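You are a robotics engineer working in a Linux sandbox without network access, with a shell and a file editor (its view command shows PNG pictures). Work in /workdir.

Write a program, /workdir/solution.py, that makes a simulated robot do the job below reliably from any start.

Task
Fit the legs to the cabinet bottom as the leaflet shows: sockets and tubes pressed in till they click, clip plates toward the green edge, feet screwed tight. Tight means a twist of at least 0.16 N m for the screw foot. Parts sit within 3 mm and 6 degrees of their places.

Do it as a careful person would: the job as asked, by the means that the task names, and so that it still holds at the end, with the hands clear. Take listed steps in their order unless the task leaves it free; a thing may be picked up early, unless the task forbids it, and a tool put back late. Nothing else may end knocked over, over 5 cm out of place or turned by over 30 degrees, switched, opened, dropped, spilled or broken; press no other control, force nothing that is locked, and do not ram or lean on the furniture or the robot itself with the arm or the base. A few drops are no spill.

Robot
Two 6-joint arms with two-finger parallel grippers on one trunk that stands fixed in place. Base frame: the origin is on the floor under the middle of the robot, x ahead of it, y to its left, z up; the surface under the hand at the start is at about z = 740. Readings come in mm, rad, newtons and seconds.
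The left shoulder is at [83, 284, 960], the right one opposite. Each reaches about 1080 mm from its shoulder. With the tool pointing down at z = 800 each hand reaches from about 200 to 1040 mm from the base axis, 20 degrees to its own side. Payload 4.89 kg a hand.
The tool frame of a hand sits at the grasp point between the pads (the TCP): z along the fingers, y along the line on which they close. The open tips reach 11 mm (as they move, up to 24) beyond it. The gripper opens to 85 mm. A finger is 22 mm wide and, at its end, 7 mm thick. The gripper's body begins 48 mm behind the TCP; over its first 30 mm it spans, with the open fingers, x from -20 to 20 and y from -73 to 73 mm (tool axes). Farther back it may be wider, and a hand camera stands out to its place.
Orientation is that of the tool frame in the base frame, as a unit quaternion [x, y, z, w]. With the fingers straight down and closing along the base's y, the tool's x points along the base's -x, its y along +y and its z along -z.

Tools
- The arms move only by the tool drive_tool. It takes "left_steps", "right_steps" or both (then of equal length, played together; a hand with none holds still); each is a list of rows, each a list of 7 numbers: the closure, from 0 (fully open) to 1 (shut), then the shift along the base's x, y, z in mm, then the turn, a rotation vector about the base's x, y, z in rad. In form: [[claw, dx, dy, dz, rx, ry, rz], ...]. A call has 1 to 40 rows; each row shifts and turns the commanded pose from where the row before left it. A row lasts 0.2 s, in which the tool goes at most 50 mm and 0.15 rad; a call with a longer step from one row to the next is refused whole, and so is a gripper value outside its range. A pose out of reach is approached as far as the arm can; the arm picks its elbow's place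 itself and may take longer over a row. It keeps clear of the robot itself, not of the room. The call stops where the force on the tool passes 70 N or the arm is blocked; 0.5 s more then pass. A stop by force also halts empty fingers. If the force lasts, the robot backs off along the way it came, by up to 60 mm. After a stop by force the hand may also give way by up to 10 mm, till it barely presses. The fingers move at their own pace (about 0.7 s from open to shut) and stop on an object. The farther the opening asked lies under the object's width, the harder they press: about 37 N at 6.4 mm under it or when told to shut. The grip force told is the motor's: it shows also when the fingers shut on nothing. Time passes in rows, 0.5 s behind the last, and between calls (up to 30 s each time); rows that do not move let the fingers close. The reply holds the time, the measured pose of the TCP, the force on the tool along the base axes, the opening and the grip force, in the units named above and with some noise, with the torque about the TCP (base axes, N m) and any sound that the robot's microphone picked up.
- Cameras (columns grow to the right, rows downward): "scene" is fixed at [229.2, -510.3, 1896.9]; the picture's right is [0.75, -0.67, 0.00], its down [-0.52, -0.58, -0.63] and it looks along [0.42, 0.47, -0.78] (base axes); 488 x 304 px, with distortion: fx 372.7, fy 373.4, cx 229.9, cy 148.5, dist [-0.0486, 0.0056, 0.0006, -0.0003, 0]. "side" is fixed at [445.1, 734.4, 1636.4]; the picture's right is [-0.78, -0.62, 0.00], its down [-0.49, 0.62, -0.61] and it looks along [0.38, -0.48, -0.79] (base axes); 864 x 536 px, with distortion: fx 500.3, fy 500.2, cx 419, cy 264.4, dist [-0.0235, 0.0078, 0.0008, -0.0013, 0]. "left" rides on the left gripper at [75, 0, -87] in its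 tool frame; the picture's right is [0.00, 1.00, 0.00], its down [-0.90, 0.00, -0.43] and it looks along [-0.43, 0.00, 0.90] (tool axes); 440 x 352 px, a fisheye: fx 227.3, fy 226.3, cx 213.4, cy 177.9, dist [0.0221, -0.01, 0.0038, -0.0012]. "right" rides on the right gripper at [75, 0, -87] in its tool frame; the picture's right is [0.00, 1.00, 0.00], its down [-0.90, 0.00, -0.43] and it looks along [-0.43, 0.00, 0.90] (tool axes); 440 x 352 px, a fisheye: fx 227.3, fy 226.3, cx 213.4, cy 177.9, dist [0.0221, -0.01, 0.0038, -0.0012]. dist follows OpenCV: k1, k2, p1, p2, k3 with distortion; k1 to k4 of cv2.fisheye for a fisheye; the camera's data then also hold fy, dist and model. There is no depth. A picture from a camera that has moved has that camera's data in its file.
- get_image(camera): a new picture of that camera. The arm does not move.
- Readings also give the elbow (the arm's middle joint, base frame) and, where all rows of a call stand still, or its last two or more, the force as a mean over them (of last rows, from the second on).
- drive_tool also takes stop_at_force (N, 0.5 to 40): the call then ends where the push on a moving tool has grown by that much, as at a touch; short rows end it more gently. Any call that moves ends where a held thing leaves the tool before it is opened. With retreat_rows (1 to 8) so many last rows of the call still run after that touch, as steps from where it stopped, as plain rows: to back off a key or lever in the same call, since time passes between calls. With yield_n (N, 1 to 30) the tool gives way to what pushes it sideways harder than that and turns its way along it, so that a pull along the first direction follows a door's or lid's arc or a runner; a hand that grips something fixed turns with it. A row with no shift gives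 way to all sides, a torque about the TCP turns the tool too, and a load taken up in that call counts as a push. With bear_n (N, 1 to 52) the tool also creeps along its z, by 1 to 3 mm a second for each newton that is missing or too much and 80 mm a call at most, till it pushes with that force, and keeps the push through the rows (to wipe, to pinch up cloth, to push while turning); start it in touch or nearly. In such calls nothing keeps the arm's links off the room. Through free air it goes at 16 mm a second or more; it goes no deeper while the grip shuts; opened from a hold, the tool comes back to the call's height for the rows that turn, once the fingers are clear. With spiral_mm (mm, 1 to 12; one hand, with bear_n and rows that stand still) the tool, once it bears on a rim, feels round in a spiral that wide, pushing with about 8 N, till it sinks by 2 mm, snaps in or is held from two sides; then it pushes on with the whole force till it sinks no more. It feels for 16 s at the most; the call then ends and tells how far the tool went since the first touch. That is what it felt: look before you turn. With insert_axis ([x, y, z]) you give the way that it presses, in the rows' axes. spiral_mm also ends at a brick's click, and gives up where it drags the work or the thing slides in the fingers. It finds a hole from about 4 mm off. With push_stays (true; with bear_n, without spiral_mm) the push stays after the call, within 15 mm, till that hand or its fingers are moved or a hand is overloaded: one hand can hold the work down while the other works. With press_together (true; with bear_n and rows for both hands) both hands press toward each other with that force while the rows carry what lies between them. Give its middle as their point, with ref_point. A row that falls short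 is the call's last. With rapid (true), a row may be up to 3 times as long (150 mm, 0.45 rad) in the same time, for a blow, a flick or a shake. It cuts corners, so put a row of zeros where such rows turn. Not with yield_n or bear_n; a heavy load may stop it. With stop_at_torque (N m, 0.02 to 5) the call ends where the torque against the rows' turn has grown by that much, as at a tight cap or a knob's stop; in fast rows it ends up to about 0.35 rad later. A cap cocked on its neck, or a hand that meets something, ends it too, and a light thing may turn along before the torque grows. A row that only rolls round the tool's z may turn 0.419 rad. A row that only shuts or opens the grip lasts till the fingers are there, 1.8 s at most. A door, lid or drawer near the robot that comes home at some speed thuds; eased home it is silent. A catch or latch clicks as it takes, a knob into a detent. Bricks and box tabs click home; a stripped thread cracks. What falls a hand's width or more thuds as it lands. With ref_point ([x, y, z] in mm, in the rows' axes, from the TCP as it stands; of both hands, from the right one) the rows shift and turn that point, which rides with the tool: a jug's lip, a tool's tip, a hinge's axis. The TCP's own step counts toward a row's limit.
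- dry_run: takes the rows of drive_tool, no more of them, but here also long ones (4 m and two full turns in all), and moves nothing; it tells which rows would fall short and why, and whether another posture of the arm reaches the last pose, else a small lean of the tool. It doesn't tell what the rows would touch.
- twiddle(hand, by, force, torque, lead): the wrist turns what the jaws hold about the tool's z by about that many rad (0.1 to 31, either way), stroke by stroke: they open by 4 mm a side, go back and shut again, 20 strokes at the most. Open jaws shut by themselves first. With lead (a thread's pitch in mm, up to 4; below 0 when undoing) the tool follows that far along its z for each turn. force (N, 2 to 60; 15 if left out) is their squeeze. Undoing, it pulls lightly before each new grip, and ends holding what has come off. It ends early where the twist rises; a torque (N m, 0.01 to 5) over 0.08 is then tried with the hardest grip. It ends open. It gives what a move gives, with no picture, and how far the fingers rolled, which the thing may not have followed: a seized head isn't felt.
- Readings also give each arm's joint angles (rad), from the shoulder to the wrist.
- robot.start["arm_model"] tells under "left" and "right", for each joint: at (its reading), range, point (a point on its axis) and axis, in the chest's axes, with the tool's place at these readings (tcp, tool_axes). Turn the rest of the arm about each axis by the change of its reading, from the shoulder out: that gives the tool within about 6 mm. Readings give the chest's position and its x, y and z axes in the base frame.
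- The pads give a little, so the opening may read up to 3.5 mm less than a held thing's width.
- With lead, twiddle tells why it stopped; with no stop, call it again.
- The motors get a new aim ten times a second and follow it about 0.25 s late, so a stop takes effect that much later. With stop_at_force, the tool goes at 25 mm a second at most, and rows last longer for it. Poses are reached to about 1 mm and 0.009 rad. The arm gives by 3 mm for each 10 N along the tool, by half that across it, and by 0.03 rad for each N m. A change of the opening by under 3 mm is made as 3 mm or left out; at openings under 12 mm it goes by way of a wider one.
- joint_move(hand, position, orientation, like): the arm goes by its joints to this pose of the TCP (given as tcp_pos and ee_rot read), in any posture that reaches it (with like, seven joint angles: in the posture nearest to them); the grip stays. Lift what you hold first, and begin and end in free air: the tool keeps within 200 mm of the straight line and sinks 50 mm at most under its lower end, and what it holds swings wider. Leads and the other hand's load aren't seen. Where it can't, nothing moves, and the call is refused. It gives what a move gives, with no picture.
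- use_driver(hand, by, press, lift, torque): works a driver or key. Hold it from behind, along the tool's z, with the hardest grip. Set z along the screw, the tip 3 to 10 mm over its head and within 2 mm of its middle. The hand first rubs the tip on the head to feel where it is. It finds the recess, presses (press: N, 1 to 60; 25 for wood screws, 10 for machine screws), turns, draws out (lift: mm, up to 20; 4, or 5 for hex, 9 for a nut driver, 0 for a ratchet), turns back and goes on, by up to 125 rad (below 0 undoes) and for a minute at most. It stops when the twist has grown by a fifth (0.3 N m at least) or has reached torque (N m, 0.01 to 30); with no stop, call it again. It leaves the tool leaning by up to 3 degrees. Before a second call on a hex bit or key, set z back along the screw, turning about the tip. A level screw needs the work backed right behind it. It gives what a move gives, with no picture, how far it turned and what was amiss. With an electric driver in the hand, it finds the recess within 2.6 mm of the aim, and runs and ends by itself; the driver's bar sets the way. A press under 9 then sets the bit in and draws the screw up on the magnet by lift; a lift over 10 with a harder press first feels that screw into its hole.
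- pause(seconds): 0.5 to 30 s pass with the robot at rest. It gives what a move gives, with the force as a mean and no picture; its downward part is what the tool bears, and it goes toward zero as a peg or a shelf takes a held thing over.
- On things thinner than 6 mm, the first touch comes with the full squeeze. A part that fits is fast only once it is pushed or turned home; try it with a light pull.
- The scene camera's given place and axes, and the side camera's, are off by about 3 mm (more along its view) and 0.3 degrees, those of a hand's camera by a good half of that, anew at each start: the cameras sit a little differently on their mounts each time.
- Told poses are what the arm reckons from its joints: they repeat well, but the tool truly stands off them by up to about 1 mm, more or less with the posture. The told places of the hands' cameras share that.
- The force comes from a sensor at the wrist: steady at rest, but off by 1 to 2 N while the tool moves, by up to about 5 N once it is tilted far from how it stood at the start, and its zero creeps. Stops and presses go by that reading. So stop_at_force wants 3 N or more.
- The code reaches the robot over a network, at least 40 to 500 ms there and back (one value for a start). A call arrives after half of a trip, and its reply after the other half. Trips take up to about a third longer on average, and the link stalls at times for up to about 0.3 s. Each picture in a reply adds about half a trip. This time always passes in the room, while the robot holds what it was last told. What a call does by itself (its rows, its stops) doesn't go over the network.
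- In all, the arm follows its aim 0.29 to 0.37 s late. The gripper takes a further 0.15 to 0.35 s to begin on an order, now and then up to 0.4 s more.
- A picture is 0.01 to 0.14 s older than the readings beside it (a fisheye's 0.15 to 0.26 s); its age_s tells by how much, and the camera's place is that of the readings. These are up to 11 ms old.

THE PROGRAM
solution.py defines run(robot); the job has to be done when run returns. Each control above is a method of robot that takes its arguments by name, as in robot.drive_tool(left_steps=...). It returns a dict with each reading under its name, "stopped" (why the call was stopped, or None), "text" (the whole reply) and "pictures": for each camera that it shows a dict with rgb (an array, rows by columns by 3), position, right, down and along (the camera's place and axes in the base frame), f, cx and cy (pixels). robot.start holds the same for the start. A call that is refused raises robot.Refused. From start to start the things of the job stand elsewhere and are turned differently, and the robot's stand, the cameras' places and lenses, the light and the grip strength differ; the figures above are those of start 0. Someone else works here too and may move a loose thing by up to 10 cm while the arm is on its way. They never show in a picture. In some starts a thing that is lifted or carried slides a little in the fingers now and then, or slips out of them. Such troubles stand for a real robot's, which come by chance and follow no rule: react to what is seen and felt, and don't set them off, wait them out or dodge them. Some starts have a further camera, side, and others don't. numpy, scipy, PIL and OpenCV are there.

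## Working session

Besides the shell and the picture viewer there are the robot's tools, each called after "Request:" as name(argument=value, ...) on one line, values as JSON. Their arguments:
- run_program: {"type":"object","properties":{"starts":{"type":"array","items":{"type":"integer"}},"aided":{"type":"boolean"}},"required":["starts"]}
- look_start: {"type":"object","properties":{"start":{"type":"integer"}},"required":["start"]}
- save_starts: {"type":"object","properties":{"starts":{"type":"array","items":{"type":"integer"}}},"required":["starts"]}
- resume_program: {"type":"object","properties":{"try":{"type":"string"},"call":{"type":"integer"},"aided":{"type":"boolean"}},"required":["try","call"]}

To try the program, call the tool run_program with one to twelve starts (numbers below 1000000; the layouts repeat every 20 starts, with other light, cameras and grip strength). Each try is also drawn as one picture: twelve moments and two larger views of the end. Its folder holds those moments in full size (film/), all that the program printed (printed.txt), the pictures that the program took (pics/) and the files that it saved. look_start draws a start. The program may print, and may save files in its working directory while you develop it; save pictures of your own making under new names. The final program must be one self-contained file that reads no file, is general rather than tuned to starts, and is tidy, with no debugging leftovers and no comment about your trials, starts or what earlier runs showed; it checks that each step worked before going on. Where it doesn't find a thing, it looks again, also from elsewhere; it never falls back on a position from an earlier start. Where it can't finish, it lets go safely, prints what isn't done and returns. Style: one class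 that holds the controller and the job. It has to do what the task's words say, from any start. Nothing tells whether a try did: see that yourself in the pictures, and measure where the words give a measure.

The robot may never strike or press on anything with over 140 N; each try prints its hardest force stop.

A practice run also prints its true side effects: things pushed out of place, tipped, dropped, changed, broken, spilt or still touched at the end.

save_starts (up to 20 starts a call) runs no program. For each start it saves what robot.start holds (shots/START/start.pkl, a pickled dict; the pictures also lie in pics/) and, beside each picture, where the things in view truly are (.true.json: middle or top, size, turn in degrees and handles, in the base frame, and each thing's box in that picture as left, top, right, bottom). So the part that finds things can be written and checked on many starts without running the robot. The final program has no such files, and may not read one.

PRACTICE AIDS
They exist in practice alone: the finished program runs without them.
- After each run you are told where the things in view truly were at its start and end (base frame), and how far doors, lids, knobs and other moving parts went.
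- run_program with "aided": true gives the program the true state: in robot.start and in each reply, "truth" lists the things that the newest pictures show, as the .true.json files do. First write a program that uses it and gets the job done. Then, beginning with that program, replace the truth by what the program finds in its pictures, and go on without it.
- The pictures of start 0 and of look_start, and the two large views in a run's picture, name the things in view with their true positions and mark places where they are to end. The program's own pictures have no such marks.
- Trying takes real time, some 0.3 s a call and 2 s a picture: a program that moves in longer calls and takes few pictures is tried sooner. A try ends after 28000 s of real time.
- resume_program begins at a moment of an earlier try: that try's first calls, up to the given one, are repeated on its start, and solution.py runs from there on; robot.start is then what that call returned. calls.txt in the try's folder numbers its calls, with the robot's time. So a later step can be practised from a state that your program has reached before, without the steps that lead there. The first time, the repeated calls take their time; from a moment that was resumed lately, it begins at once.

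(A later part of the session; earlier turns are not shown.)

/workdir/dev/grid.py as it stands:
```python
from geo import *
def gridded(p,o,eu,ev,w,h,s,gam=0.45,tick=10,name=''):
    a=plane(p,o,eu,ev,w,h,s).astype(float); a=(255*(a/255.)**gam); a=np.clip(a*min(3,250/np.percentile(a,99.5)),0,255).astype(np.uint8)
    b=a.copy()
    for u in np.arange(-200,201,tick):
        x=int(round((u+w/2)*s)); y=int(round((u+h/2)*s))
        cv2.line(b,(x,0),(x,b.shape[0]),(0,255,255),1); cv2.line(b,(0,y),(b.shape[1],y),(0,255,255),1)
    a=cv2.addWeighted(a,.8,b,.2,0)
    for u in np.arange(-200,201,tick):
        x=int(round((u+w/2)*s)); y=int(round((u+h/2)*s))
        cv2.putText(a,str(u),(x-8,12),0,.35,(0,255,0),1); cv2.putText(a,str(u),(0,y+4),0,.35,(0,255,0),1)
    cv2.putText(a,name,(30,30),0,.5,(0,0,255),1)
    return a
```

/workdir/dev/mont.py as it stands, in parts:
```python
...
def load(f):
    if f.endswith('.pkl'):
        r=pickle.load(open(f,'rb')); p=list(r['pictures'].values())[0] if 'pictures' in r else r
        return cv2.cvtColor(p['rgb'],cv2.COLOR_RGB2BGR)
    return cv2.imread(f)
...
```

Request:
resume_program(try="007_start0", call=287, aided=true)

```text
start 0: the program ran to its end; ended at 577 s after 41 calls; force stops 0; side effects: none; picture: runs/008_start0/film.png
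truly, at the start (base frame, mm): kickboard clip middle [968.0, 532.0, 749.0], turned -88.0 degrees; kickboard clip middle [864.0, -144.0, 749.0], turned -79.0 degrees; peg socket middle [774.0, 475.0, 760.0], turned -91.0 degrees; leg tube middle [971.0, 435.0, 802.0], turned -89.0 degrees; screw foot middle [684.0, 480.0, 760.0], turned -69.0 degrees; peg socket middle [767.0, -133.0, 760.0], turned -99.0 degrees; leg tube middle [940.0, -131.0, 802.0], turned -124.0 degrees; screw foot middle [658.0, -148.0, 760.0], turned -100.0 degrees; peg socket middle [758.0, 618.0, 760.0], turned -83.0 degrees; leg tube middle [843.0, 612.0, 802.0], turned -128.0 degrees; screw foot middle [668.0, 584.0, 760.0], turned -74.0 degrees; peg socket middle [765.0, -257.0, 760.0], turned -101.0 degrees; leg tube middle [852.0, -272.0, 802.0], turned -93.0 degrees; screw foot middle [648.0, -256.0, 760.0], turned -88.0 degrees; cabinet bottom panel middle [794.0, 175.0, 749.0], turned -90.0 degrees
truly, at the end (base frame, mm): kickboard clip middle [708.0, 365.0, 797.0], turned -91.0 degrees; kickboard clip middle [864.0, -144.0, 749.0], turned -79.0 degrees; peg socket middle [878.0, 364.0, 768.0], turned -90.0 degrees; leg tube middle [971.0, 435.0, 802.0], turned -89.0 degrees; screw foot middle [714.0, 365.0, 888.0], turned -69.0 degrees; peg socket middle [767.0, -133.0, 760.0], turned -99.0 degrees; leg tube middle [940.0, -131.0, 802.0], turned -124.0 degrees; screw foot middle [658.0, -148.0, 760.0], turned -100.0 degrees; peg socket middle [714.0, 365.0, 768.0], turned -90.0 degrees; leg tube middle [714.0, 365.0, 826.0], turned -128.0 degrees; screw foot middle [668.0, 584.0, 760.0], turned -74.0 degrees; peg socket middle [765.0, -257.0, 760.0], turned -101.0 degrees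; leg tube middle [852.0, -272.0, 802.0], turned -93.0 degrees; screw foot middle [648.0, -256.0, 760.0], turned -88.0 degrees; cabinet bottom panel middle [795.0, 175.0, 749.0], turned -90.0 degrees
 [-0.13, 0.08, 0.2] w 55.7 36.5 
   truth screw foot [714.0, 365.0, 888.0] -55.0 0 [868.0, 908.0]
turn left 547.1 [713.5, 364.6, 909.0] [-31.2   0.3  -0.3] F [0.34, 0.43, 0.03] T [-0.05, 0.09, 0.2] w 55.7 36.4 
   truth screw foot [714.0, 365.0, 888.0] -57.0 0 [868.0, 908.0]
turn left 549.5 [713.5, 364.7, 909.0] [-32.3   0.2  -0.3] F [0.01, 0.23, 0.21] T [-0.05, 0.02, 0.22] w 55.7 36.5 
   truth screw foot [714.0, 365.0, 888.0] -58.0 0 [868.0, 908.0]
turn left 551.9 [713.6, 364.7, 909.0] [-33.8   0.2  -0.3] F [0.06, 0.13, -0.14] T [-0.01, 0.03, 0.24] w 55.7 36.2 
   truth screw foot [714.0, 365.0, 888.0] -60.0 0 [868.0, 908.0]
turn left 554.3 [713.6, 364.7, 908.9] [-35.    0.1  -0.3] F [0.09, 0.49, -0.01] T [-0.06, -0.01, 0.24] w 55.7 36.8 
   truth screw foot [714.0, 365.0, 888.0] -61.0 0 [868.0, 908.0]
turn left 556.7 [713.6, 364.7, 908.9] [-36.6   0.3  -0.3] F [0.02, 0.24, 0.19] T [0.01, 0.04, 0.29] w 55.7 36.4 
   truth screw foot [714.0, 365.0, 888.0] -63.0 0 [868.0, 908.0]
turn left 559.0 [713.6, 364.7, 908.9] [-38.1   0.1  -0.3] F [-0.02, 0.31, 0.1] T [-0.06, 0.01, 0.28] w 55.7 36.3 
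   truth screw foot [714.0, 365.0, 888.0] -64.0 0 [868.0, 908.0]
turn left 561.4 [713.6, 364.7, 908.9] [-39.5   0.1  -0.3] F [0.04, 0.5, 0.09] T [-0.09, -0.01, 0.29] w 55.7 36.7 
   truth screw foot [714.0, 365.0, 888.0] -65.0 0 [868.0, 908.0]
turn left 563.8 [713.6, 364.7, 908.9] [-41.    0.2  -0.3] F [-0.22, 0.33, 0.07] T [-0.04, -0.02, 0.3] w 55.7 36.4 
   truth screw foot [714.0, 365.0, 888.0] -67.0 0 [868.0, 908.0]
turn left 566.2 [713.6, 364.7, 908.9] [-42.2   0.1  -0.3] F [-0.02, 0.29, -0.06] T [-0.04, 0.0, 0.29] w 55.7 36.3 
   truth screw foot [714.0, 365.0, 888.0] -68.0 0 [868.0, 908.0]
turn left 568.6 [713.6, 364.7, 908.9] [-43.6   0.2  -0.3] F [-0.45, 0.43, -0.17] T [-0.09, -0.06, 0.43] w 55.7 36.6 
   truth screw foot [714.0, 365.0, 888.0] -69.0 0 [868.0, 908.0]
turn left 571.0 [713.6, 364.7, 908.9] [-43.6   0.2  -0.3] F [-0.47, 0.0, -0.16] T [-0.08, -0.04, 1.21] w 55.7 36.8 
   truth screw foot [714.0, 365.0, 888.0] -69.0 0 [868.0, 908.0]
grip left 573.6 [713.6, 364.7, 908.9] [-45.6   0.2  -0.3] F [-0.1, 0.57, 0.04] T [-0.13, 0.02, 0.0] w 67.8 0.1 
move left 575.4 [713.4, 364.8, 968.9] [-45.6   0.2  -0.3] F [-0.06, 0.45, 0.02] T [-0.05, 0.08, -0.01] w 67.8 0.1 
   truth screw foot [714.0, 365.0, 888.0] -69.0 0 [868.0, 908.0]
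   truth leg tube [714.0, 365.0, 826.0] -128.0 0 [764.0, 888.0]
   truth kickboard clip [708.0, 365.0, 797.0] -91.0 0 [788.0, 806.0]
```

```bash
cd /workdir/runs; cd $(ls -d 008*); cat printed.txt | cut -c1-330 | head -40
```

```text
move left 524.0 [714.2, 364.0, 910.0] [139.6   0.2  -0.2] F [0.07, 0.38, -0.09] T [-0.03, 0.03, 0.01] w 67.8 0.1 
grip left 526.9 [714.4, 364.1, 910.4] [ 1.396e+02  1.000e-01 -3.000e-01] F [-0.16, 0.53, 1.43] T [-0.04, -0.02, 0.0] w 55.7 36.0 
turn left 531.1 [713.9, 364.0, 909.8] [69.4  0.2 -0.3] F [-0.25, 0.52, 2.87] T [-0.08, 0.04, 0.02] w 55.7 36.4 
   truth screw foot [714.0, 365.0, 889.0] 44.0 0 [869.0, 909.0]
turn left 535.1 [713.5, 364.4, 909.2] [-0.5  0.2 -0.2] F [-2.66, 2.89, 2.69] T [-0.1, 0.04, 0.05] w 55.7 36.8 
   truth screw foot [714.0, 365.0, 889.0] -26.0 0 [869.0, 909.0]
turn left 537.5 [713.5, 364.6, 909.0] [-26.7   0.2  -0.3] F [0.1, 0.8, 0.7] T [-0.01, 0.02, -0.18] w 55.7 36.3 ['stopped in row 6 (left hand): the torque grew by the amount asked; the commanded pose is now the measured one']
   truth screw foot [714.0, 365.0, 888.0] -52.0 0 [868.0, 908.0]
turn left 539.9 [713.5, 364.6, 909.0] [-26.7   0.2  -0.3] F [-0.07, 0.45, 0.01] T [-0.07, -0.02, 0.17] w 55.7 36.3 
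   truth screw foot [714.0, 365.0, 888.0] -53.0 0 [868.0, 908.0]
turn left 542.3 [713.5, 364.6, 909.0] [-28.1   0.3  -0.3] F [-0.03, 0.75, -0.48] T [-0.12, -0.01, 0.18] w 55.7 36.7 
   truth screw foot [714.0, 365.0, 888.0] -54.0 0 [868.0, 908.0]
turn left 544.7 [713.5, 364.6, 909.0] [-29.5   0.2  -0.3] F [0.38, 0.7, -0.29] T [-0.13, 0.08, 0.2] w 55.7 36.5 
   truth screw foot [714.0, 365.0, 888.0] -55.0 0 [868.0, 908.0]
turn left 547.1 [713.5, 364.6, 909.0] [-31.2   0.3  -0.3] F [0.34, 0.43, 0.03] T [-0.05, 0.09, 0.2] w 55.7 36.4 
   truth screw foot [714.0, 365.0, 888.0] -57.0 0 [868.0, 908.0]
turn left 549.5 [713.5, 364.7, 909.0] [-32.3   0.2  -0.3] F [0.01, 0.23, 0.21] T [-0.05, 0.02, 0.22] w 55.7 36.5 
   truth screw foot [714.0, 365.0, 888.0] -58.0 0 [868.0, 908.0]
turn left 551.9 [713.6, 364.7, 909.0] [-33.8   0.2  -0.3] F [0.06, 0.13, -0.14] T [-0.01, 0.03, 0.24] w 55.7 36.2 
   truth screw foot [714.0, 365.0, 888.0] -60.0 0 [868.0, 908.0]
turn left 554.3 [713.6, 364.7, 908.9] [-35.    0.1  -0.3] F [0.09, 0.49, -0.01] T [-0.06, -0.01, 0.24] w 55.7 36.8 
   truth screw foot [714.0, 365.0, 888.0] -61.0 0 [868.0, 908.0]
turn left 556.7 [713.6, 364.7, 908.9] [-36.6   0.3  -0.3] F [0.02, 0.24, 0.19] T [0.01, 0.04, 0.29] w 55.7 36.4 
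   truth screw foot [714.0, 365.0, 888.0] -63.0 0 [868.0, 908.0]
turn left 559.0 [713.6, 364.7, 908.9] [-38.1   0.1  -0.3] F [-0.02, 0.31, 0.1] T [-0.06, 0.01, 0.28] w 55.7 36.3 
   truth screw foot [714.0, 365.0, 888.0] -64.0 0 [868.0, 908.0]
turn left 561.4 [713.6, 364.7, 908.9] [-39.5   0.1  -0.3] F [0.04, 0.5, 0.09] T [-0.09, -0.01, 0.29] w 55.7 36.7 
   truth screw foot [714.0, 365.0, 888.0] -65.0 0 [868.0, 908.0]
turn left 563.8 [713.6, 364.7, 908.9] [-41.    0.2  -0.3] F [-0.22, 0.33, 0.07] T [-0.04, -0.02, 0.3] w 55.7 36.4 
   truth screw foot [714.0, 365.0, 888.0] -67.0 0 [868.0, 908.0]
turn left 566.2 [713.6, 364.7, 908.9] [-42.2   0.1  -0.3] F [-0.02, 0.29, -0.06] T [-0.04, 0.0, 0.29] w 55.7 36.3 
   truth screw foot [714.0, 365.0, 888.0] -68.0 0 [868.0, 908.0]
turn left 568.6 [713.6, 364.7, 908.9] [-43.6   0.2  -0.3] F [-0.45, 0.43, -0.17] T [-0.09, -0.06, 0.43] w 55.7 36.6 
   truth screw foot [714.0, 365.0, 888.0] -69.0 0 [868.0, 908.0]
turn left 571.0 [713.6, 364.7, 908.9] [-43.6   0.2  -0.3] F [-0.47, 0.0, -0.16] T [-0.08, -0.04, 1.21] w 55.7 36.8 
   truth screw foot [714.0, 365.0, 888.0] -69.0 0 [868.0, 908.0]
grip left 573.6 [713.6, 364.7, 908.9] [-45.6   0.2  -0.3] F [-0.1, 0.57, 0.04] T [-0.13, 0.02, 0.0] w 67.8 0.1 
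move left 575.4 [713.4, 364.8, 968.9] [-45.6   0.2  -0.3] F [-0.06, 0.45, 0.02] T [-0.05, 0.08, -0.01] w 67.8 0.1 
   truth screw foot [714.0, 365.0, 888.0] -69.0 0 [868.0, 908.0]
   truth leg tube [714.0, 365.0, 826.0] -128.0 0 [764.0, 888.0]
```

```bash
cd /workdir/dev; python3 -c "
from grid import *
ims=[]
for s,c in [(7,'side'),(12,'side'),(13,'side'),(9,'side'),(17,'side'),(5,'side'),(10,'side'),(0,'scene')]:
    d=pickle.load(open(f'../shots/{s}/start.pkl','rb')); p=d['pictures'][c]
    # azimuth panorama: verticals become vertical lines
    C=p['position']; a0=np.arctan2(-450-C[1],450-C[0]); D=np.hypot(450-C[0],-450-C[1])
    a=gridded(p,[450,-450,900],[np.sin(a0),-np.cos(a0),0],[0,0,-1],480,700,1,tick=40,name=f'{s} {np.degrees(a0):.1f} {D:.0f}')
    ims.append(a); print(s,C,np.degrees(a0),D)
cv2.imwrite('/tmp/a.png',np.vstack([np.hstack(ims[:4]),np.hstack(ims[4:])]))
"
```

```text
7 [-7.0000e-01  8.7980e+02  2.2613e+03] -71.27729073470431 1404.100612491854
12 [ -28.1  679.5 2311.2] -67.05780589747498 1226.5194087335105
13 [1171.5  841.5 1474. ] -119.1900281829466 1479.3696292678176
9 [ 128.2 -608.2 1606.2] 26.179178725591285 358.5839929500479
17 [ 148.2 1129.3 2196.4] -79.18136384116802 1607.8780208709863
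5 [ 208.8 -528.4 1884. ] 18.0063100902199 253.6217656274792
10 [1112.4  894.4 1467.2] -116.22995196663568 1498.7278338644412
0 [ 229.2 -510.3 1896.9] 15.274878138823368 228.8858449096405
```

View /tmp/a.png

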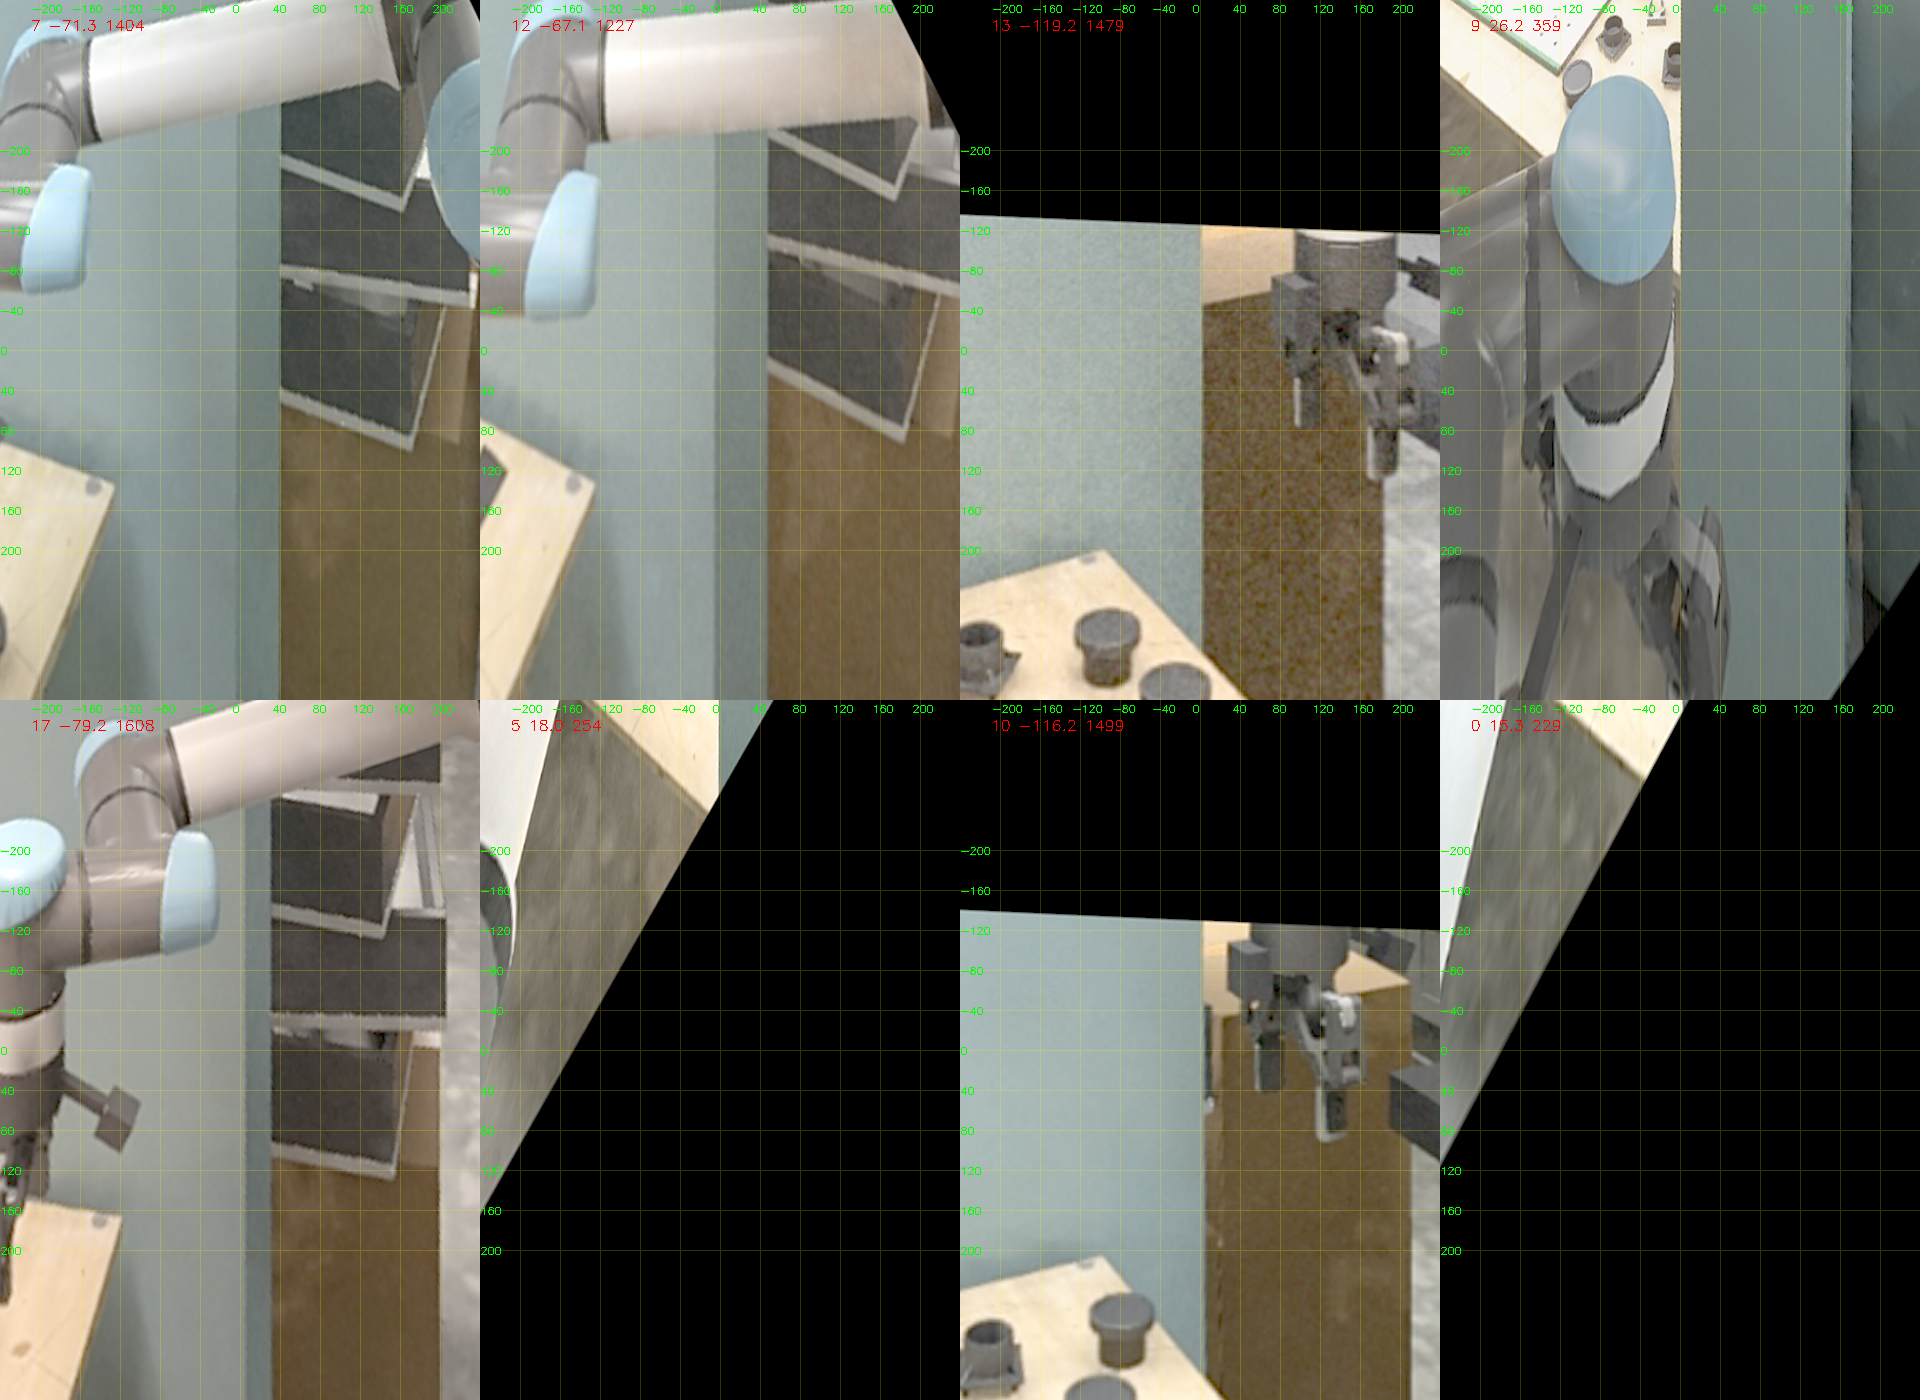

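```bash
cd /workdir; ls; ls dev runs shots/0 shots/0/pics; cat dev/base.py; cat dev/geo.py; cat dev/grid.py; cat dev/mont.py
```

```text
dev
pics
runs
shots
solution.py
start0
dev:
base.py
geo.py
grid.py
mont.py

runs:
002_start0
003_start0
004_start0
005_start0
006_start0
007_start0
008_start0

shots/0:
pics
start.pkl

shots/0/pics:
000_left.json
000_left.png
000_left.true.json
000_right.json
000_right.png
000_right.true.json
000_scene.json
000_scene.png
000_scene.true.json
000_side.json
000_side.png
000_side.true.json
import numpy as np, pickle, time
from scipy.spatial.transform import Rotation as Rot
DOWN=Rot.from_quat([0,1,0,0])
def ori(yaw=0,pitch=0): return Rot.from_euler('z',yaw,degrees=True)*Rot.from_euler('y',-pitch,degrees=True)*DOWN
KNOWN=('time_s','left_','right_','chest ','left joints','right joints')
class P:
    def __init__(s,r):
        s.r=r; s.last=r.start; s.claw={h:1-r.start[h+'_width']/85.1 if r.start[h+'_gripper_force']<3 else 1 for h in ('left','right')}
        s.claw={h:min(1,max(0,c)) for h,c in s.claw.items()}
        s.cmd={}; s.sync('left'); s.sync('right')
    def sync(s,h): s.cmd[h]=(np.array(s.last[h+'_tcp_pos'],float),Rot.from_quat(s.last[h+'_ee_rot']))
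    def rep(s,h,tag):
        r=s.last; e=(Rot.from_quat(r[h+'_ee_rot'])*DOWN.inv()).as_euler('ZYX',degrees=True)
        extra=[l for l in r['text'].split('\n') if not l.startswith(KNOWN)]
        print(tag,h,r['time_s'],r[h+'_tcp_pos'],np.round(e,1),'F',r.get(h+'_mean force',r[h+'_contact_force']),'T',r[h+'_ft_torque'],'w',r[h+'_width'],r[h+'_gripper_force'],extra or '')
    def rows(s,h,rows,tag='rows',**k):
        s.last=s.r.drive_tool(**{h+'_steps':[[float(x) for x in r] for r in rows]},**k); s.claw[h]=rows[-1][0]
        s.rep(h,tag); s.sync(h); return s.last
    def move(s,h,p,R=None,claw=None,step=45,still=2,tag='move',**k):
        p0,R0=s.cmd[h]; R=R0 if R is None else R; d=np.array(p,float)-p0; rv=(R*R0.inv()).as_rotvec()
        c=s.claw[h] if claw is None else claw
        n=int(max(1,np.ceil(np.linalg.norm(d)/step),np.ceil(np.linalg.norm(rv)/0.14)))
        s.rows(h,[[c,*(d/n),*(rv/n)]]*n+[[c,0,0,0,0,0,0]]*still,tag=tag,**k)
        if not s.last['stopped'] and not k and np.linalg.norm(s.cmd[h][0]-p)<25: s.cmd[h]=(np.array(p,float),R)
        return s.last
    def grip(s,h,c):
        k=s.cmd[h]; s.rows(h,[[c,0,0,0,0,0,0]]*3,tag='grip'); s.cmd[h]=k
    def look(s,h,name):
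        r=s.r.get_image(camera=h); pickle.dump(r,open(f'{name}.pkl','wb')); return r
    def truth(s,name,cam='side'):
        r=s.r.get_image(camera=cam)
        for t in r.get('truth',[]):
            if name in t['name']: print('   truth',t['name'],t['centre'],t['yaw'],t['tilt'],t['foot_top_z'],{k:v for k,v in t.items() if k not in('name','centre','yaw','tilt','foot_top_z','size','box')})
    def find(s,name,xy):
        best=None
        for cam in ('left','side','scene'):
            r=s.r.get_image(camera=cam)
            c=[t for t in r.get('truth',[]) if name in t['name']]
            if c:
                t=min(c,key=lambda t:np.hypot(t['centre'][0]-xy[0],t['centre'][1]-xy[1])); d=np.hypot(t['centre'][0]-xy[0],t['centre'][1]-xy[1])
                if best is None or d<best[0]: best=(d,t)
                if d<30: break
        t=best[1]; print('   truth',t['name'],t['centre'],t['yaw'],t['tilt'],t['foot_top_z']); return t
    def go(s,h,p,R=None,**k):
        R=s.cmd[h][1] if R is None else R
        s.move(h,p,R,**k); s.sync(h)
        if np.linalg.norm(s.cmd[h][0]-p)>0.6 or (s.cmd[h][1]*R.inv()).magnitude()>0.004: s.move(h,p,R,tag='fix')
        else: s.cmd[h]=(np.array(p,float),R)
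import numpy as np, cv2, pickle
def pic(f):
    r=pickle.load(open(f,'rb')); return list(r['pictures'].values())[0] if 'pictures' in r else r
def axes(p):
    M=np.array([p['right'],p['down'],p['along']],float); u,_,v=np.linalg.svd(M); return u@v
def proj(p,X):
    c=(np.asarray(X,float)-p['position'])@axes(p).T
    k=p['dist']
    if p['model']=='fisheye':
        r=np.hypot(c[...,0],c[...,1]); t=np.arctan2(r,c[...,2]); td=t*(1+k[0]*t**2+k[1]*t**4+k[2]*t**6+k[3]*t**8)
        s=td/np.maximum(r,1e-9); x,y=c[...,0]*s,c[...,1]*s
    else:
        a,b=c[...,0]/c[...,2],c[...,1]/c[...,2]; r2=a*a+b*b; g=1+k[0]*r2+k[1]*r2**2+k[4]*r2**3
        x=a*g+2*k[2]*a*b+k[3]*(r2+2*a*a); y=b*g+k[2]*(r2+2*b*b)+2*k[3]*a*b
    return np.stack([p['f']*x+p['cx'],p['fy']*y+p['cy']],-1)
def ray(p,uv):
    uv=np.asarray(uv,float); x=(uv[...,0]-p['cx'])/p['f']; y=(uv[...,1]-p['cy'])/p['fy']; k=p['dist']
    td=np.hypot(x,y); t=td.copy()
    for _ in range(10): t=td/(1+k[0]*t**2+k[1]*t**4+k[2]*t**6+k[3]*t**8)
    s=np.sin(t)/np.maximum(td,1e-9)
    return np.stack([x*s,y*s,np.cos(t)],-1)@axes(p)
def onz(p,uv,z):
    d=ray(p,uv); return p['position']+d*((z-p['position'][2])/d[...,2])[...,None]
def plane(p,o,eu,ev,w,h,s):
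    u,v=np.meshgrid((np.arange(int(w*s))+.5)/s-w/2,(np.arange(int(h*s))+.5)/s-h/2)
    X=np.array(o,float)+u[...,None]*np.array(eu,float)+v[...,None]*np.array(ev,float)
    q=proj(p,X).astype(np.float32)
    return cv2.remap(cv2.cvtColor(p['rgb'],cv2.COLOR_RGB2BGR),q[...,0],q[...,1],cv2.INTER_CUBIC)
def tri(obs):
    A=np.zeros((3,3)); b=np.zeros(3)
    for p,uv in obs:
        d=ray(p,uv); M=np.eye(3)-np.outer(d,d); A+=M; b+=M@p['position']
    return np.linalg.solve(A,b)
_ray=ray
def ray(p,uv):
    if p['model']=='fisheye': return _ray(p,uv)
    K=np.array([[p['f'],0,p['cx']],[0,p['fy'],p['cy']],[0,0,1]]); uv=np.asarray(uv,float)
    q=cv2.undistortPoints(uv.reshape(-1,1,2),K,np.array(p['dist'])).reshape(uv.shape)
    d=np.concatenate([q,np.ones(q.shape[:-1]+(1,))],-1); d/=np.linalg.norm(d,axis=-1,keepdims=True)
    return d@axes(p)
from geo import *
def gridded(p,o,eu,ev,w,h,s,gam=0.45,tick=10,name=''):
    a=plane(p,o,eu,ev,w,h,s).astype(float); a=(255*(a/255.)**gam); a=np.clip(a*min(3,250/np.percentile(a,99.5)),0,255).astype(np.uint8)
    b=a.copy()
    for u in np.arange(-200,201,tick):
        x=int(round((u+w/2)*s)); y=int(round((u+h/2)*s))
        cv2.line(b,(x,0),(x,b.shape[0]),(0,255,255),1); cv2.line(b,(0,y),(b.shape[1],y),(0,255,255),1)
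    a=cv2.addWeighted(a,.8,b,.2,0)
    for u in np.arange(-200,201,tick):
        x=int(round((u+w/2)*s)); y=int(round((u+h/2)*s))
        cv2.putText(a,str(u),(x-8,12),0,.35,(0,255,0),1); cv2.putText(a,str(u),(0,y+4),0,.35,(0,255,0),1)
    cv2.putText(a,name,(30,30),0,.5,(0,0,255),1)
    return a
import sys,pickle,cv2,numpy as np
def load(f):
    if f.endswith('.pkl'):
        r=pickle.load(open(f,'rb')); p=list(r['pictures'].values())[0] if 'pictures' in r else r
        return cv2.cvtColor(p['rgb'],cv2.COLOR_RGB2BGR)
    return cv2.imread(f)
out,cols,sc=sys.argv[1],int(sys.argv[2]),float(sys.argv[3]); rot=False
fs=sys.argv[4:]
if fs[0]=='rot': rot=True; fs=fs[1:]
ims=[]
for f in fs:
    im=load(f)
    if rot: im=im[::-1,::-1].copy()
    im=cv2.resize(im,None,fx=sc,fy=sc,interpolation=cv2.INTER_CUBIC if sc>1 else cv2.INTER_AREA)
    cv2.putText(im,f.split('/')[-1][:-4],(4,14),0,0.5,(0,255,255),1); ims.append(im)
H=max(i.shape[0] for i in ims); W=max(i.shape[1] for i in ims)
ims=[cv2.copyMakeBorder(i,0,H-i.shape[0],0,W-i.shape[1],0) for i in ims]
while len(ims)%cols: ims.append(np.zeros_like(ims[0]))
cv2.imwrite(out,np.vstack([np.hstack(ims[i:i+cols]) for i in range(0,len(ims),cols)]))
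```

```bash
cd /workdir; python3 -c "
import pickle,json
s=pickle.load(open('shots/0/start.pkl','rb'))
print(s.keys())
print(json.dumps(s['arm_model'],default=str))
for k,v in s['pictures'].items(): print(k,{a:b for a,b in v.items() if a!='rgb'})
print(s['text'][:3000])
"; cat shots/0/pics/000_scene.true.json | head -c 3500
```

```text
dict_keys(['stopped', 'text', 'time_s', 'left_tcp_pos', 'left_ee_rot', 'left_contact_force', 'left_ft_torque', 'left_width', 'left_gripper_force', 'left_joint angles', 'left_elbow', 'right_tcp_pos', 'right_ee_rot', 'right_contact_force', 'right_ft_torque', 'right_width', 'right_gripper_force', 'right_joint angles', 'right_elbow', 'chest position', 'chest axes', 'pictures', 'arm_model'])
{"left": {"at": [-0.16965, -0.0562, 0.0, 2.03244, 1.97641, 1.57027, -0.16982], "range": [[-2.96706, 2.96706], [-1.65806, 1.95477], [0.0, 0.0], [0.03491, 2.86234], [-1.15192, 4.76475], [-2.96706, 2.96706], [-3.05433, 3.05433]], "point": [[60.0, 420.0, 0.0], [83.3, 284.0, 0.0], [83.3, 284.0, 0.0], [37.7, 409.1, 424.3], [392.7, 469.9, 269.7], [414.2, 344.7, 269.7], [512.8, 361.6, 169.7]], "axis": [[0.0, 0.0, -1.0], [-0.1689, 0.9856, 0.0], [0.0, 0.0, 0.0], [-0.1689, 0.9856, 0.0], [0.1689, -0.9856, 0.0], [0.9856, 0.1689, 0.0002], [-0.0003, 0.0005, 1.0]], "slides": [false, false, false, false, false, false, false], "tcp": [512.8, 361.5, 27.7], "tool_axes": [[-1.0, 0.0002, -0.0003], [0.0002, 1.0, -0.0005], [0.0003, -0.0005, -1.0]]}, "right": {"at": [0.44942, 0.34592, 0.0, 1.51756, 1.86366, 1.5708, 0.4489], "range": [[-2.96706, 2.96706], [-1.65806, 1.95477], [0.0, 0.0], [0.03491, 2.86234], [-1.15192, 4.76475], [-2.96706, 2.96706], [-3.05433, 3.05433]], "point": [[60.0, -420.0, 0.0], [0.0, -295.7, 0.0], [0.0, -295.7, 0.0], [186.8, -351.1, 399.8], [524.8, -188.0, 286.7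], [469.6, -73.6, 286.7], [559.7, -30.2, 186.7]], "axis": [[0.0, 0.0, 1.0], [-0.4345, 0.9007, 0.0], [0.0, 0.0, 0.0], [-0.4345, 0.9007, 0.0], [0.4345, -0.9007, 0.0], [-0.9007, -0.4345, -0.0001], [0.0001, 0.0, -1.0]], "slides": [false, false, false, false, false, false, false], "tcp": [559.7, -30.2, 44.7], "tool_axes": [[-1.0, -0.0006, -0.0001], [-0.0006, 1.0, 0.0], [0.0001, 0.0, -1.0]]}}
scene {'position': array([ 229.2, -510.3, 1896.9]), 'right': array([ 0.7466, -0.6653,  0.    ]), 'down': array([-0.5178, -0.581 , -0.628 ]), 'along': array([ 0.4178,  0.4688, -0.7782]), 'f': 372.7, 'cx': 229.9, 'cy': 148.5, 'fy': 373.4, 'dist': array([-0.0486,  0.0056,  0.0006, -0.0003,  0.    ]), 'model': 'radial', 'age_s': 0.03}
right {'position': array([ 484.4,  -30.1, 1092.6]), 'right': array([-9.e-04,  1.e+00,  5.e-04]), 'down': array([9.033e-01, 6.000e-04, 4.290e-01]), 'along': array([ 4.290e-01,  9.000e-04, -9.033e-01]), 'f': 227.3, 'cx': 213.4, 'cy': 177.9, 'fy': 226.3, 'dist': array([ 0.0221, -0.01  ,  0.0038, -0.0012]), 'model': 'fisheye', 'age_s': 0.2}
left {'position': array([ 438.3,  361.5, 1074.7]), 'right': array([-0.e+00,  1.e+00, -2.e-04]), 'down': array([9.031e-01, 2.000e-04, 4.294e-01]), 'along': array([ 4.294e-01, -1.000e-04, -9.031e-01]), 'f': 227.3, 'cx': 213.4, 'cy': 177.9, 'fy': 226.3, 'dist': array([ 0.0221, -0.01  ,  0.0038, -0.0012]), 'model': 'fisheye', 'age_s': 0.179}
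side {'position': array([ 445.1,  734.4, 1636.4]), 'right': array([-0.7838, -0.621 ,  0.    ]), 'down': array([-0.4913,  0.6201, -0.6116]), 'along': array([ 0.3798, -0.4794, -0.7911]), 'f': 500.3, 'cx': 419.0, 'cy': 264.4, 'fy': 500.2, 'dist': array([-0.0235,  0.0078,  0.0008, -0.0013,  0.    ]), 'model': 'radial', 'age_s': 0.027}
time_s: 0.0
left_tcp_pos: [512.7, 361.4, 987.7]
left_ee_rot: [0.0, 1.0, 0.0, 0.0]
left_contact_force: [0.0, 0.0, 0.0]
left_ft_torque: [0.0, 0.0, 0.0]
left_width: 85.1
left_gripper_force: 0.0
left_joint angles: [-0.169, -0.056, 0.0, 2.032, 1.976, 1.571, -0.169]
left_elbow: [37.8, 408.9, 1384.1]
right_tcp_pos: [559.7, -30.2, 1004.7]
right_ee_rot: [0.0, 1.0, 0.0, 0.0]
right_contact_force: [0.0, 0.0, 0.0]
right_ft_torque: [0.0, 0.0, 0.0]
right_width: 85.1
right_gripper_force: 0.0
right_joint angles: [0.45, 0.346, 0.0, 1.518, 1.864, 1.571, 0.449]
right_elbow: [187.0, -350.8, 1360.0]
chest position: [-0.1, 0.2, 960.0]
chest axes: [[1.0, 0.0, 0.0], [0.0, 1.0, 0.0], [0.0, 0.0, 1.0]]
{"time_s": 0.0, "things": [{"name": "kickboard clip", "centre": [968.0, 532.0, 749.0], "size": [44.0, 47.0, 18.0], "yaw": -88.0, "tilt": 0, "foot_top_z": [740.0, 758.0], "box": [192, 86, 205, 97]}, {"name": "kickboard clip", "centre": [864.0, -144.0, 749.0], "size": [44.0, 47.0, 18.0], "yaw": -79.0, "tilt": 0, "foot_top_z": [740.0, 758.0], "box": [286, 193, 302, 210]}, {"name": "peg socket", "centre": [774.0, 475.0, 760.0], "size": [56.0, 56.0, 40.0], "yaw": -91.0, "tilt": 0, "foot_top_z": [740.0, 780.0], "box": [163, 111, 182, 126]}, {"name": "leg tube", "centre": [971.0, 435.0, 802.0], "size": [34.0, 34.0, 124.0], "yaw": -89.0, "tilt": 0, "foot_top_z": [740.0, 864.0], "box": [209, 80, 218, 106]}, {"name": "screw foot", "centre": [684.0, 480.0, 760.0], "size": [56.0, 56.0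, 40.0], "yaw": -69.0, "tilt": 0, "foot_top_z": [740.0, 780.0], "box": [146, 119, 160, 134]}, {"name": "peg socket", "centre": [767.0, -133.0, 760.0], "size": [56.0, 56.0, 40.0], "yaw": -99.0, "tilt": 0, "foot_top_z": [740.0, 780.0], "box": [263, 205, 285, 225]}, {"name": "leg tube", "centre": [940.0, -131.0, 802.0], "size": [34.0, 34.0, 124.0], "yaw": -124.0, "tilt": 0, "foot_top_z": [740.0, 864.0], "box": [302, 164, 316, 192]}, {"name": "screw foot", "centre": [658.0, -148.0, 760.0], "size": [56.0, 56.0, 40.0], "yaw": -100.0, "tilt": 0, "foot_top_z": [740.0, 780.0], "box": [246, 225, 263, 244]}, {"name": "peg socket", "centre": [758.0, 618.0, 760.0], "size": [56.0, 56.0, 40.0], "yaw": -83.0, "tilt": 0, "foot_top_z": [740.0, 780.0], "box": [141, 95, 159, 110]}, {"name": "leg tube", "centre": [843.0, 612.0, 802.0], "size": [34.0, 34.0, 124.0], "yaw": -128.0, "tilt": 0, "foot_top_z": [740.0, 864.0], "box": [160, 73, 170, 99]}, {"name": "screw foot", "centre": [668.0, 584.0, 760.0], "size": [56.0, 56.0, 40.0], "yaw": -74.0, "tilt": 0, "foot_top_z": [740.0, 780.0], "box": [129, 107, 143, 122]}, {"name": "peg socket", "centre": [765.0, -257.0, 760.0], "size": [56.0, 56.0, 40.0], "yaw": -101.0, "tilt": 0, "foot_top_z": [740.0, 780.0], "box": [289, 229, 312, 250]}, {"name": "leg tube", "centre": [852.0, -272.0, 802.0], "size": [34.0, 34.0, 124.0], "yaw": -93.0, "tilt": 0, "foot_top_z": [740.0, 864.0], "box": [315, 206, 332, 233]}, {"name": "screw foot", "centre": [648.0, -256.0, 760.0], "size": [56.0, 56.0, 40.0], "yaw": -88.0, "tilt": 0, "foot_top_z": [740.0, 780.0], "box": [267, 250, 285, 269]}, {"name": "cabinet bottom panel", "centre": [794.0, 175.0, 749.0], "size": [500.0, 266.0, 18.0], "yaw": -90.0, "tilt": 0, "foot_top_z": [740.0, 758.0], "box": [157, 107, 293, 223]}]}
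```

```bash
cd /workdir; python3 dev/mont.py /tmp/m.png 2 1.3 runs/002_start0/ov0.pkl runs/002_start0/ov1.pkl runs/002_start0/ov2.pkl runs/002_start0/holes0.pkl runs/002_start0/sock0.pkl runs/002_start0/clip0.pkl; python3 - <<'E'
import json,glob,numpy as np
for s in range(20):
    th=json.load(open(f'shots/{s}/pics/000_scene.true.json'))['things']
    th2=json.load(open(f'shots/{s}/pics/000_side.true.json'))['things']
    al={(t['name'],tuple(t['centre'])):t for t in th+th2}
    o=[]
    for n,k in (('socket','S'),('tube','T'),('clip','C'),('foot','F')):
        o.append(k+' '+' '.join('%d,%d'%tuple(t['centre'][:2]) for t in sorted(al.values(),key=lambda t:-t['centre'][1]) if n in t['name']))
    print(s,' | '.join(o))
E
```

```text
0 S 758,618 774,475 767,-133 765,-257 | T 843,612 971,435 940,-131 852,-272 | C 968,532 864,-144 | F 668,584 684,480 658,-148 648,-256
1 S 715,615 752,511 770,-145 838,-280 | T 935,474 1013,471 979,-70 938,-228 | C 859,554 877,-158 | F 629,613 633,480 641,-121 655,-234
2 S 848,637 737,474 771,-135 759,-243 | T 1010,606 954,525 898,-121 1020,-220 | C 864,473 860,-203 | F 691,614 639,513 693,-149 629,-241
3 S 770,590 768,503 754,-155 823,-275 | T 839,647 930,513 1027,-138 937,-189 | C 841,470 978,-60 | F 690,599 663,499 667,-121 633,-252
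4 S 742,604 719,492 763,-142 720,-269 | T 927,635 925,539 976,-99 1038,-148 | C 945,477 906,-201 | F 648,613 637,476 676,-143 642,-275
5 S 778,623 777,508 777,-131 823,-289 | T 1009,598 937,495 974,-122 924,-192 | C 869,590 826,-198 | F 666,603 630,506 621,-166 643,-251
6 S 840,623 771,510 741,-141 750,-275 | T 915,633 968,500 1031,-124 951,-202 | C 868,487 822,-122 | F 687,620 685,495 655,-134 643,-227
7 S 779,631 762,498 768,-135 875,-276 | T 951,565 928,479 1030,-105 954,-277 | C 846,489 796,-223 | F 666,607 684,510 628,-161 626,-238
8 S 844,628 763,492 747,-153 741,-255 | T 1025,572 890,479 1024,-119 857,-120 | C 857,544 927,-214 | F 656,602 662,508 641,-132 625,-236
9 S 845,627 759,490 762,-136 775,-282 | T 1022,553 1051,429 881,-117 890,-267 | C 935,516 853,-191 | F 665,603 663,469 656,-130 675,-260
10 S 770,590 772,514 767,-151 729,-280 | T 882,638 958,464 849,-111 899,-266 | C 877,561 932,-195 | F 674,622 695,499 680,-162 618,-264
11 S 792,640 727,496 788,-121 773,-239 | T 901,620 929,510 920,-112 997,-255 | C 853,518 906,-190 | F 680,615 632,484 674,-152 684,-252
12 S 772,578 756,487 769,-160 781,-275 | T 996,521 890,461 1039,-24 879,-270 | C 915,575 892,-145 | F 655,572 670,475 692,-156 676,-252
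13 S 750,613 743,502 743,-160 748,-287 | T 985,516 924,507 946,-167 857,-286 | C 832,567 847,-137 | F 663,607 633,495 639,-154 651,-247
14 S 837,633 768,498 755,-151 789,-289 | T 922,527 845,466 997,-73 940,-258 | C 849,543 925,-135 | F 676,576 633,498 671,-151 626,-259
15 S 829,619 768,508 776,-136 843,-275 | T 926,491 868,471 898,-117 1002,-183 | C 863,544 901,-187 | F 684,633 679,487 682,-141 648,-239
16 S 760,630 767,490 775,-145 765,-235 | T 840,652 1047,465 911,-115 932,-259 | C 861,527 907,-179 | F 631,603 646,514 687,-134 672,-286
17 S 781,628 752,489 801,-121 790,-278 | T 932,630 978,508 1007,-103 896,-266 | C 838,472 887,-141 | F 687,573 631,480 689,-149 681,-252
18 S 762,635 760,503 762,-147 811,-286 | T 867,621 941,529 965,-176 937,-251 | C 864,498 859,-145 | F 661,630 671,502 661,-131 671,-245
19 S 775,576 768,495 737,-144 729,-247 | T 928,528 964,377 932,-166 990,-194 | C 852,537 810,-179 | F 687,628 688,506 653,-150 634,-260
```

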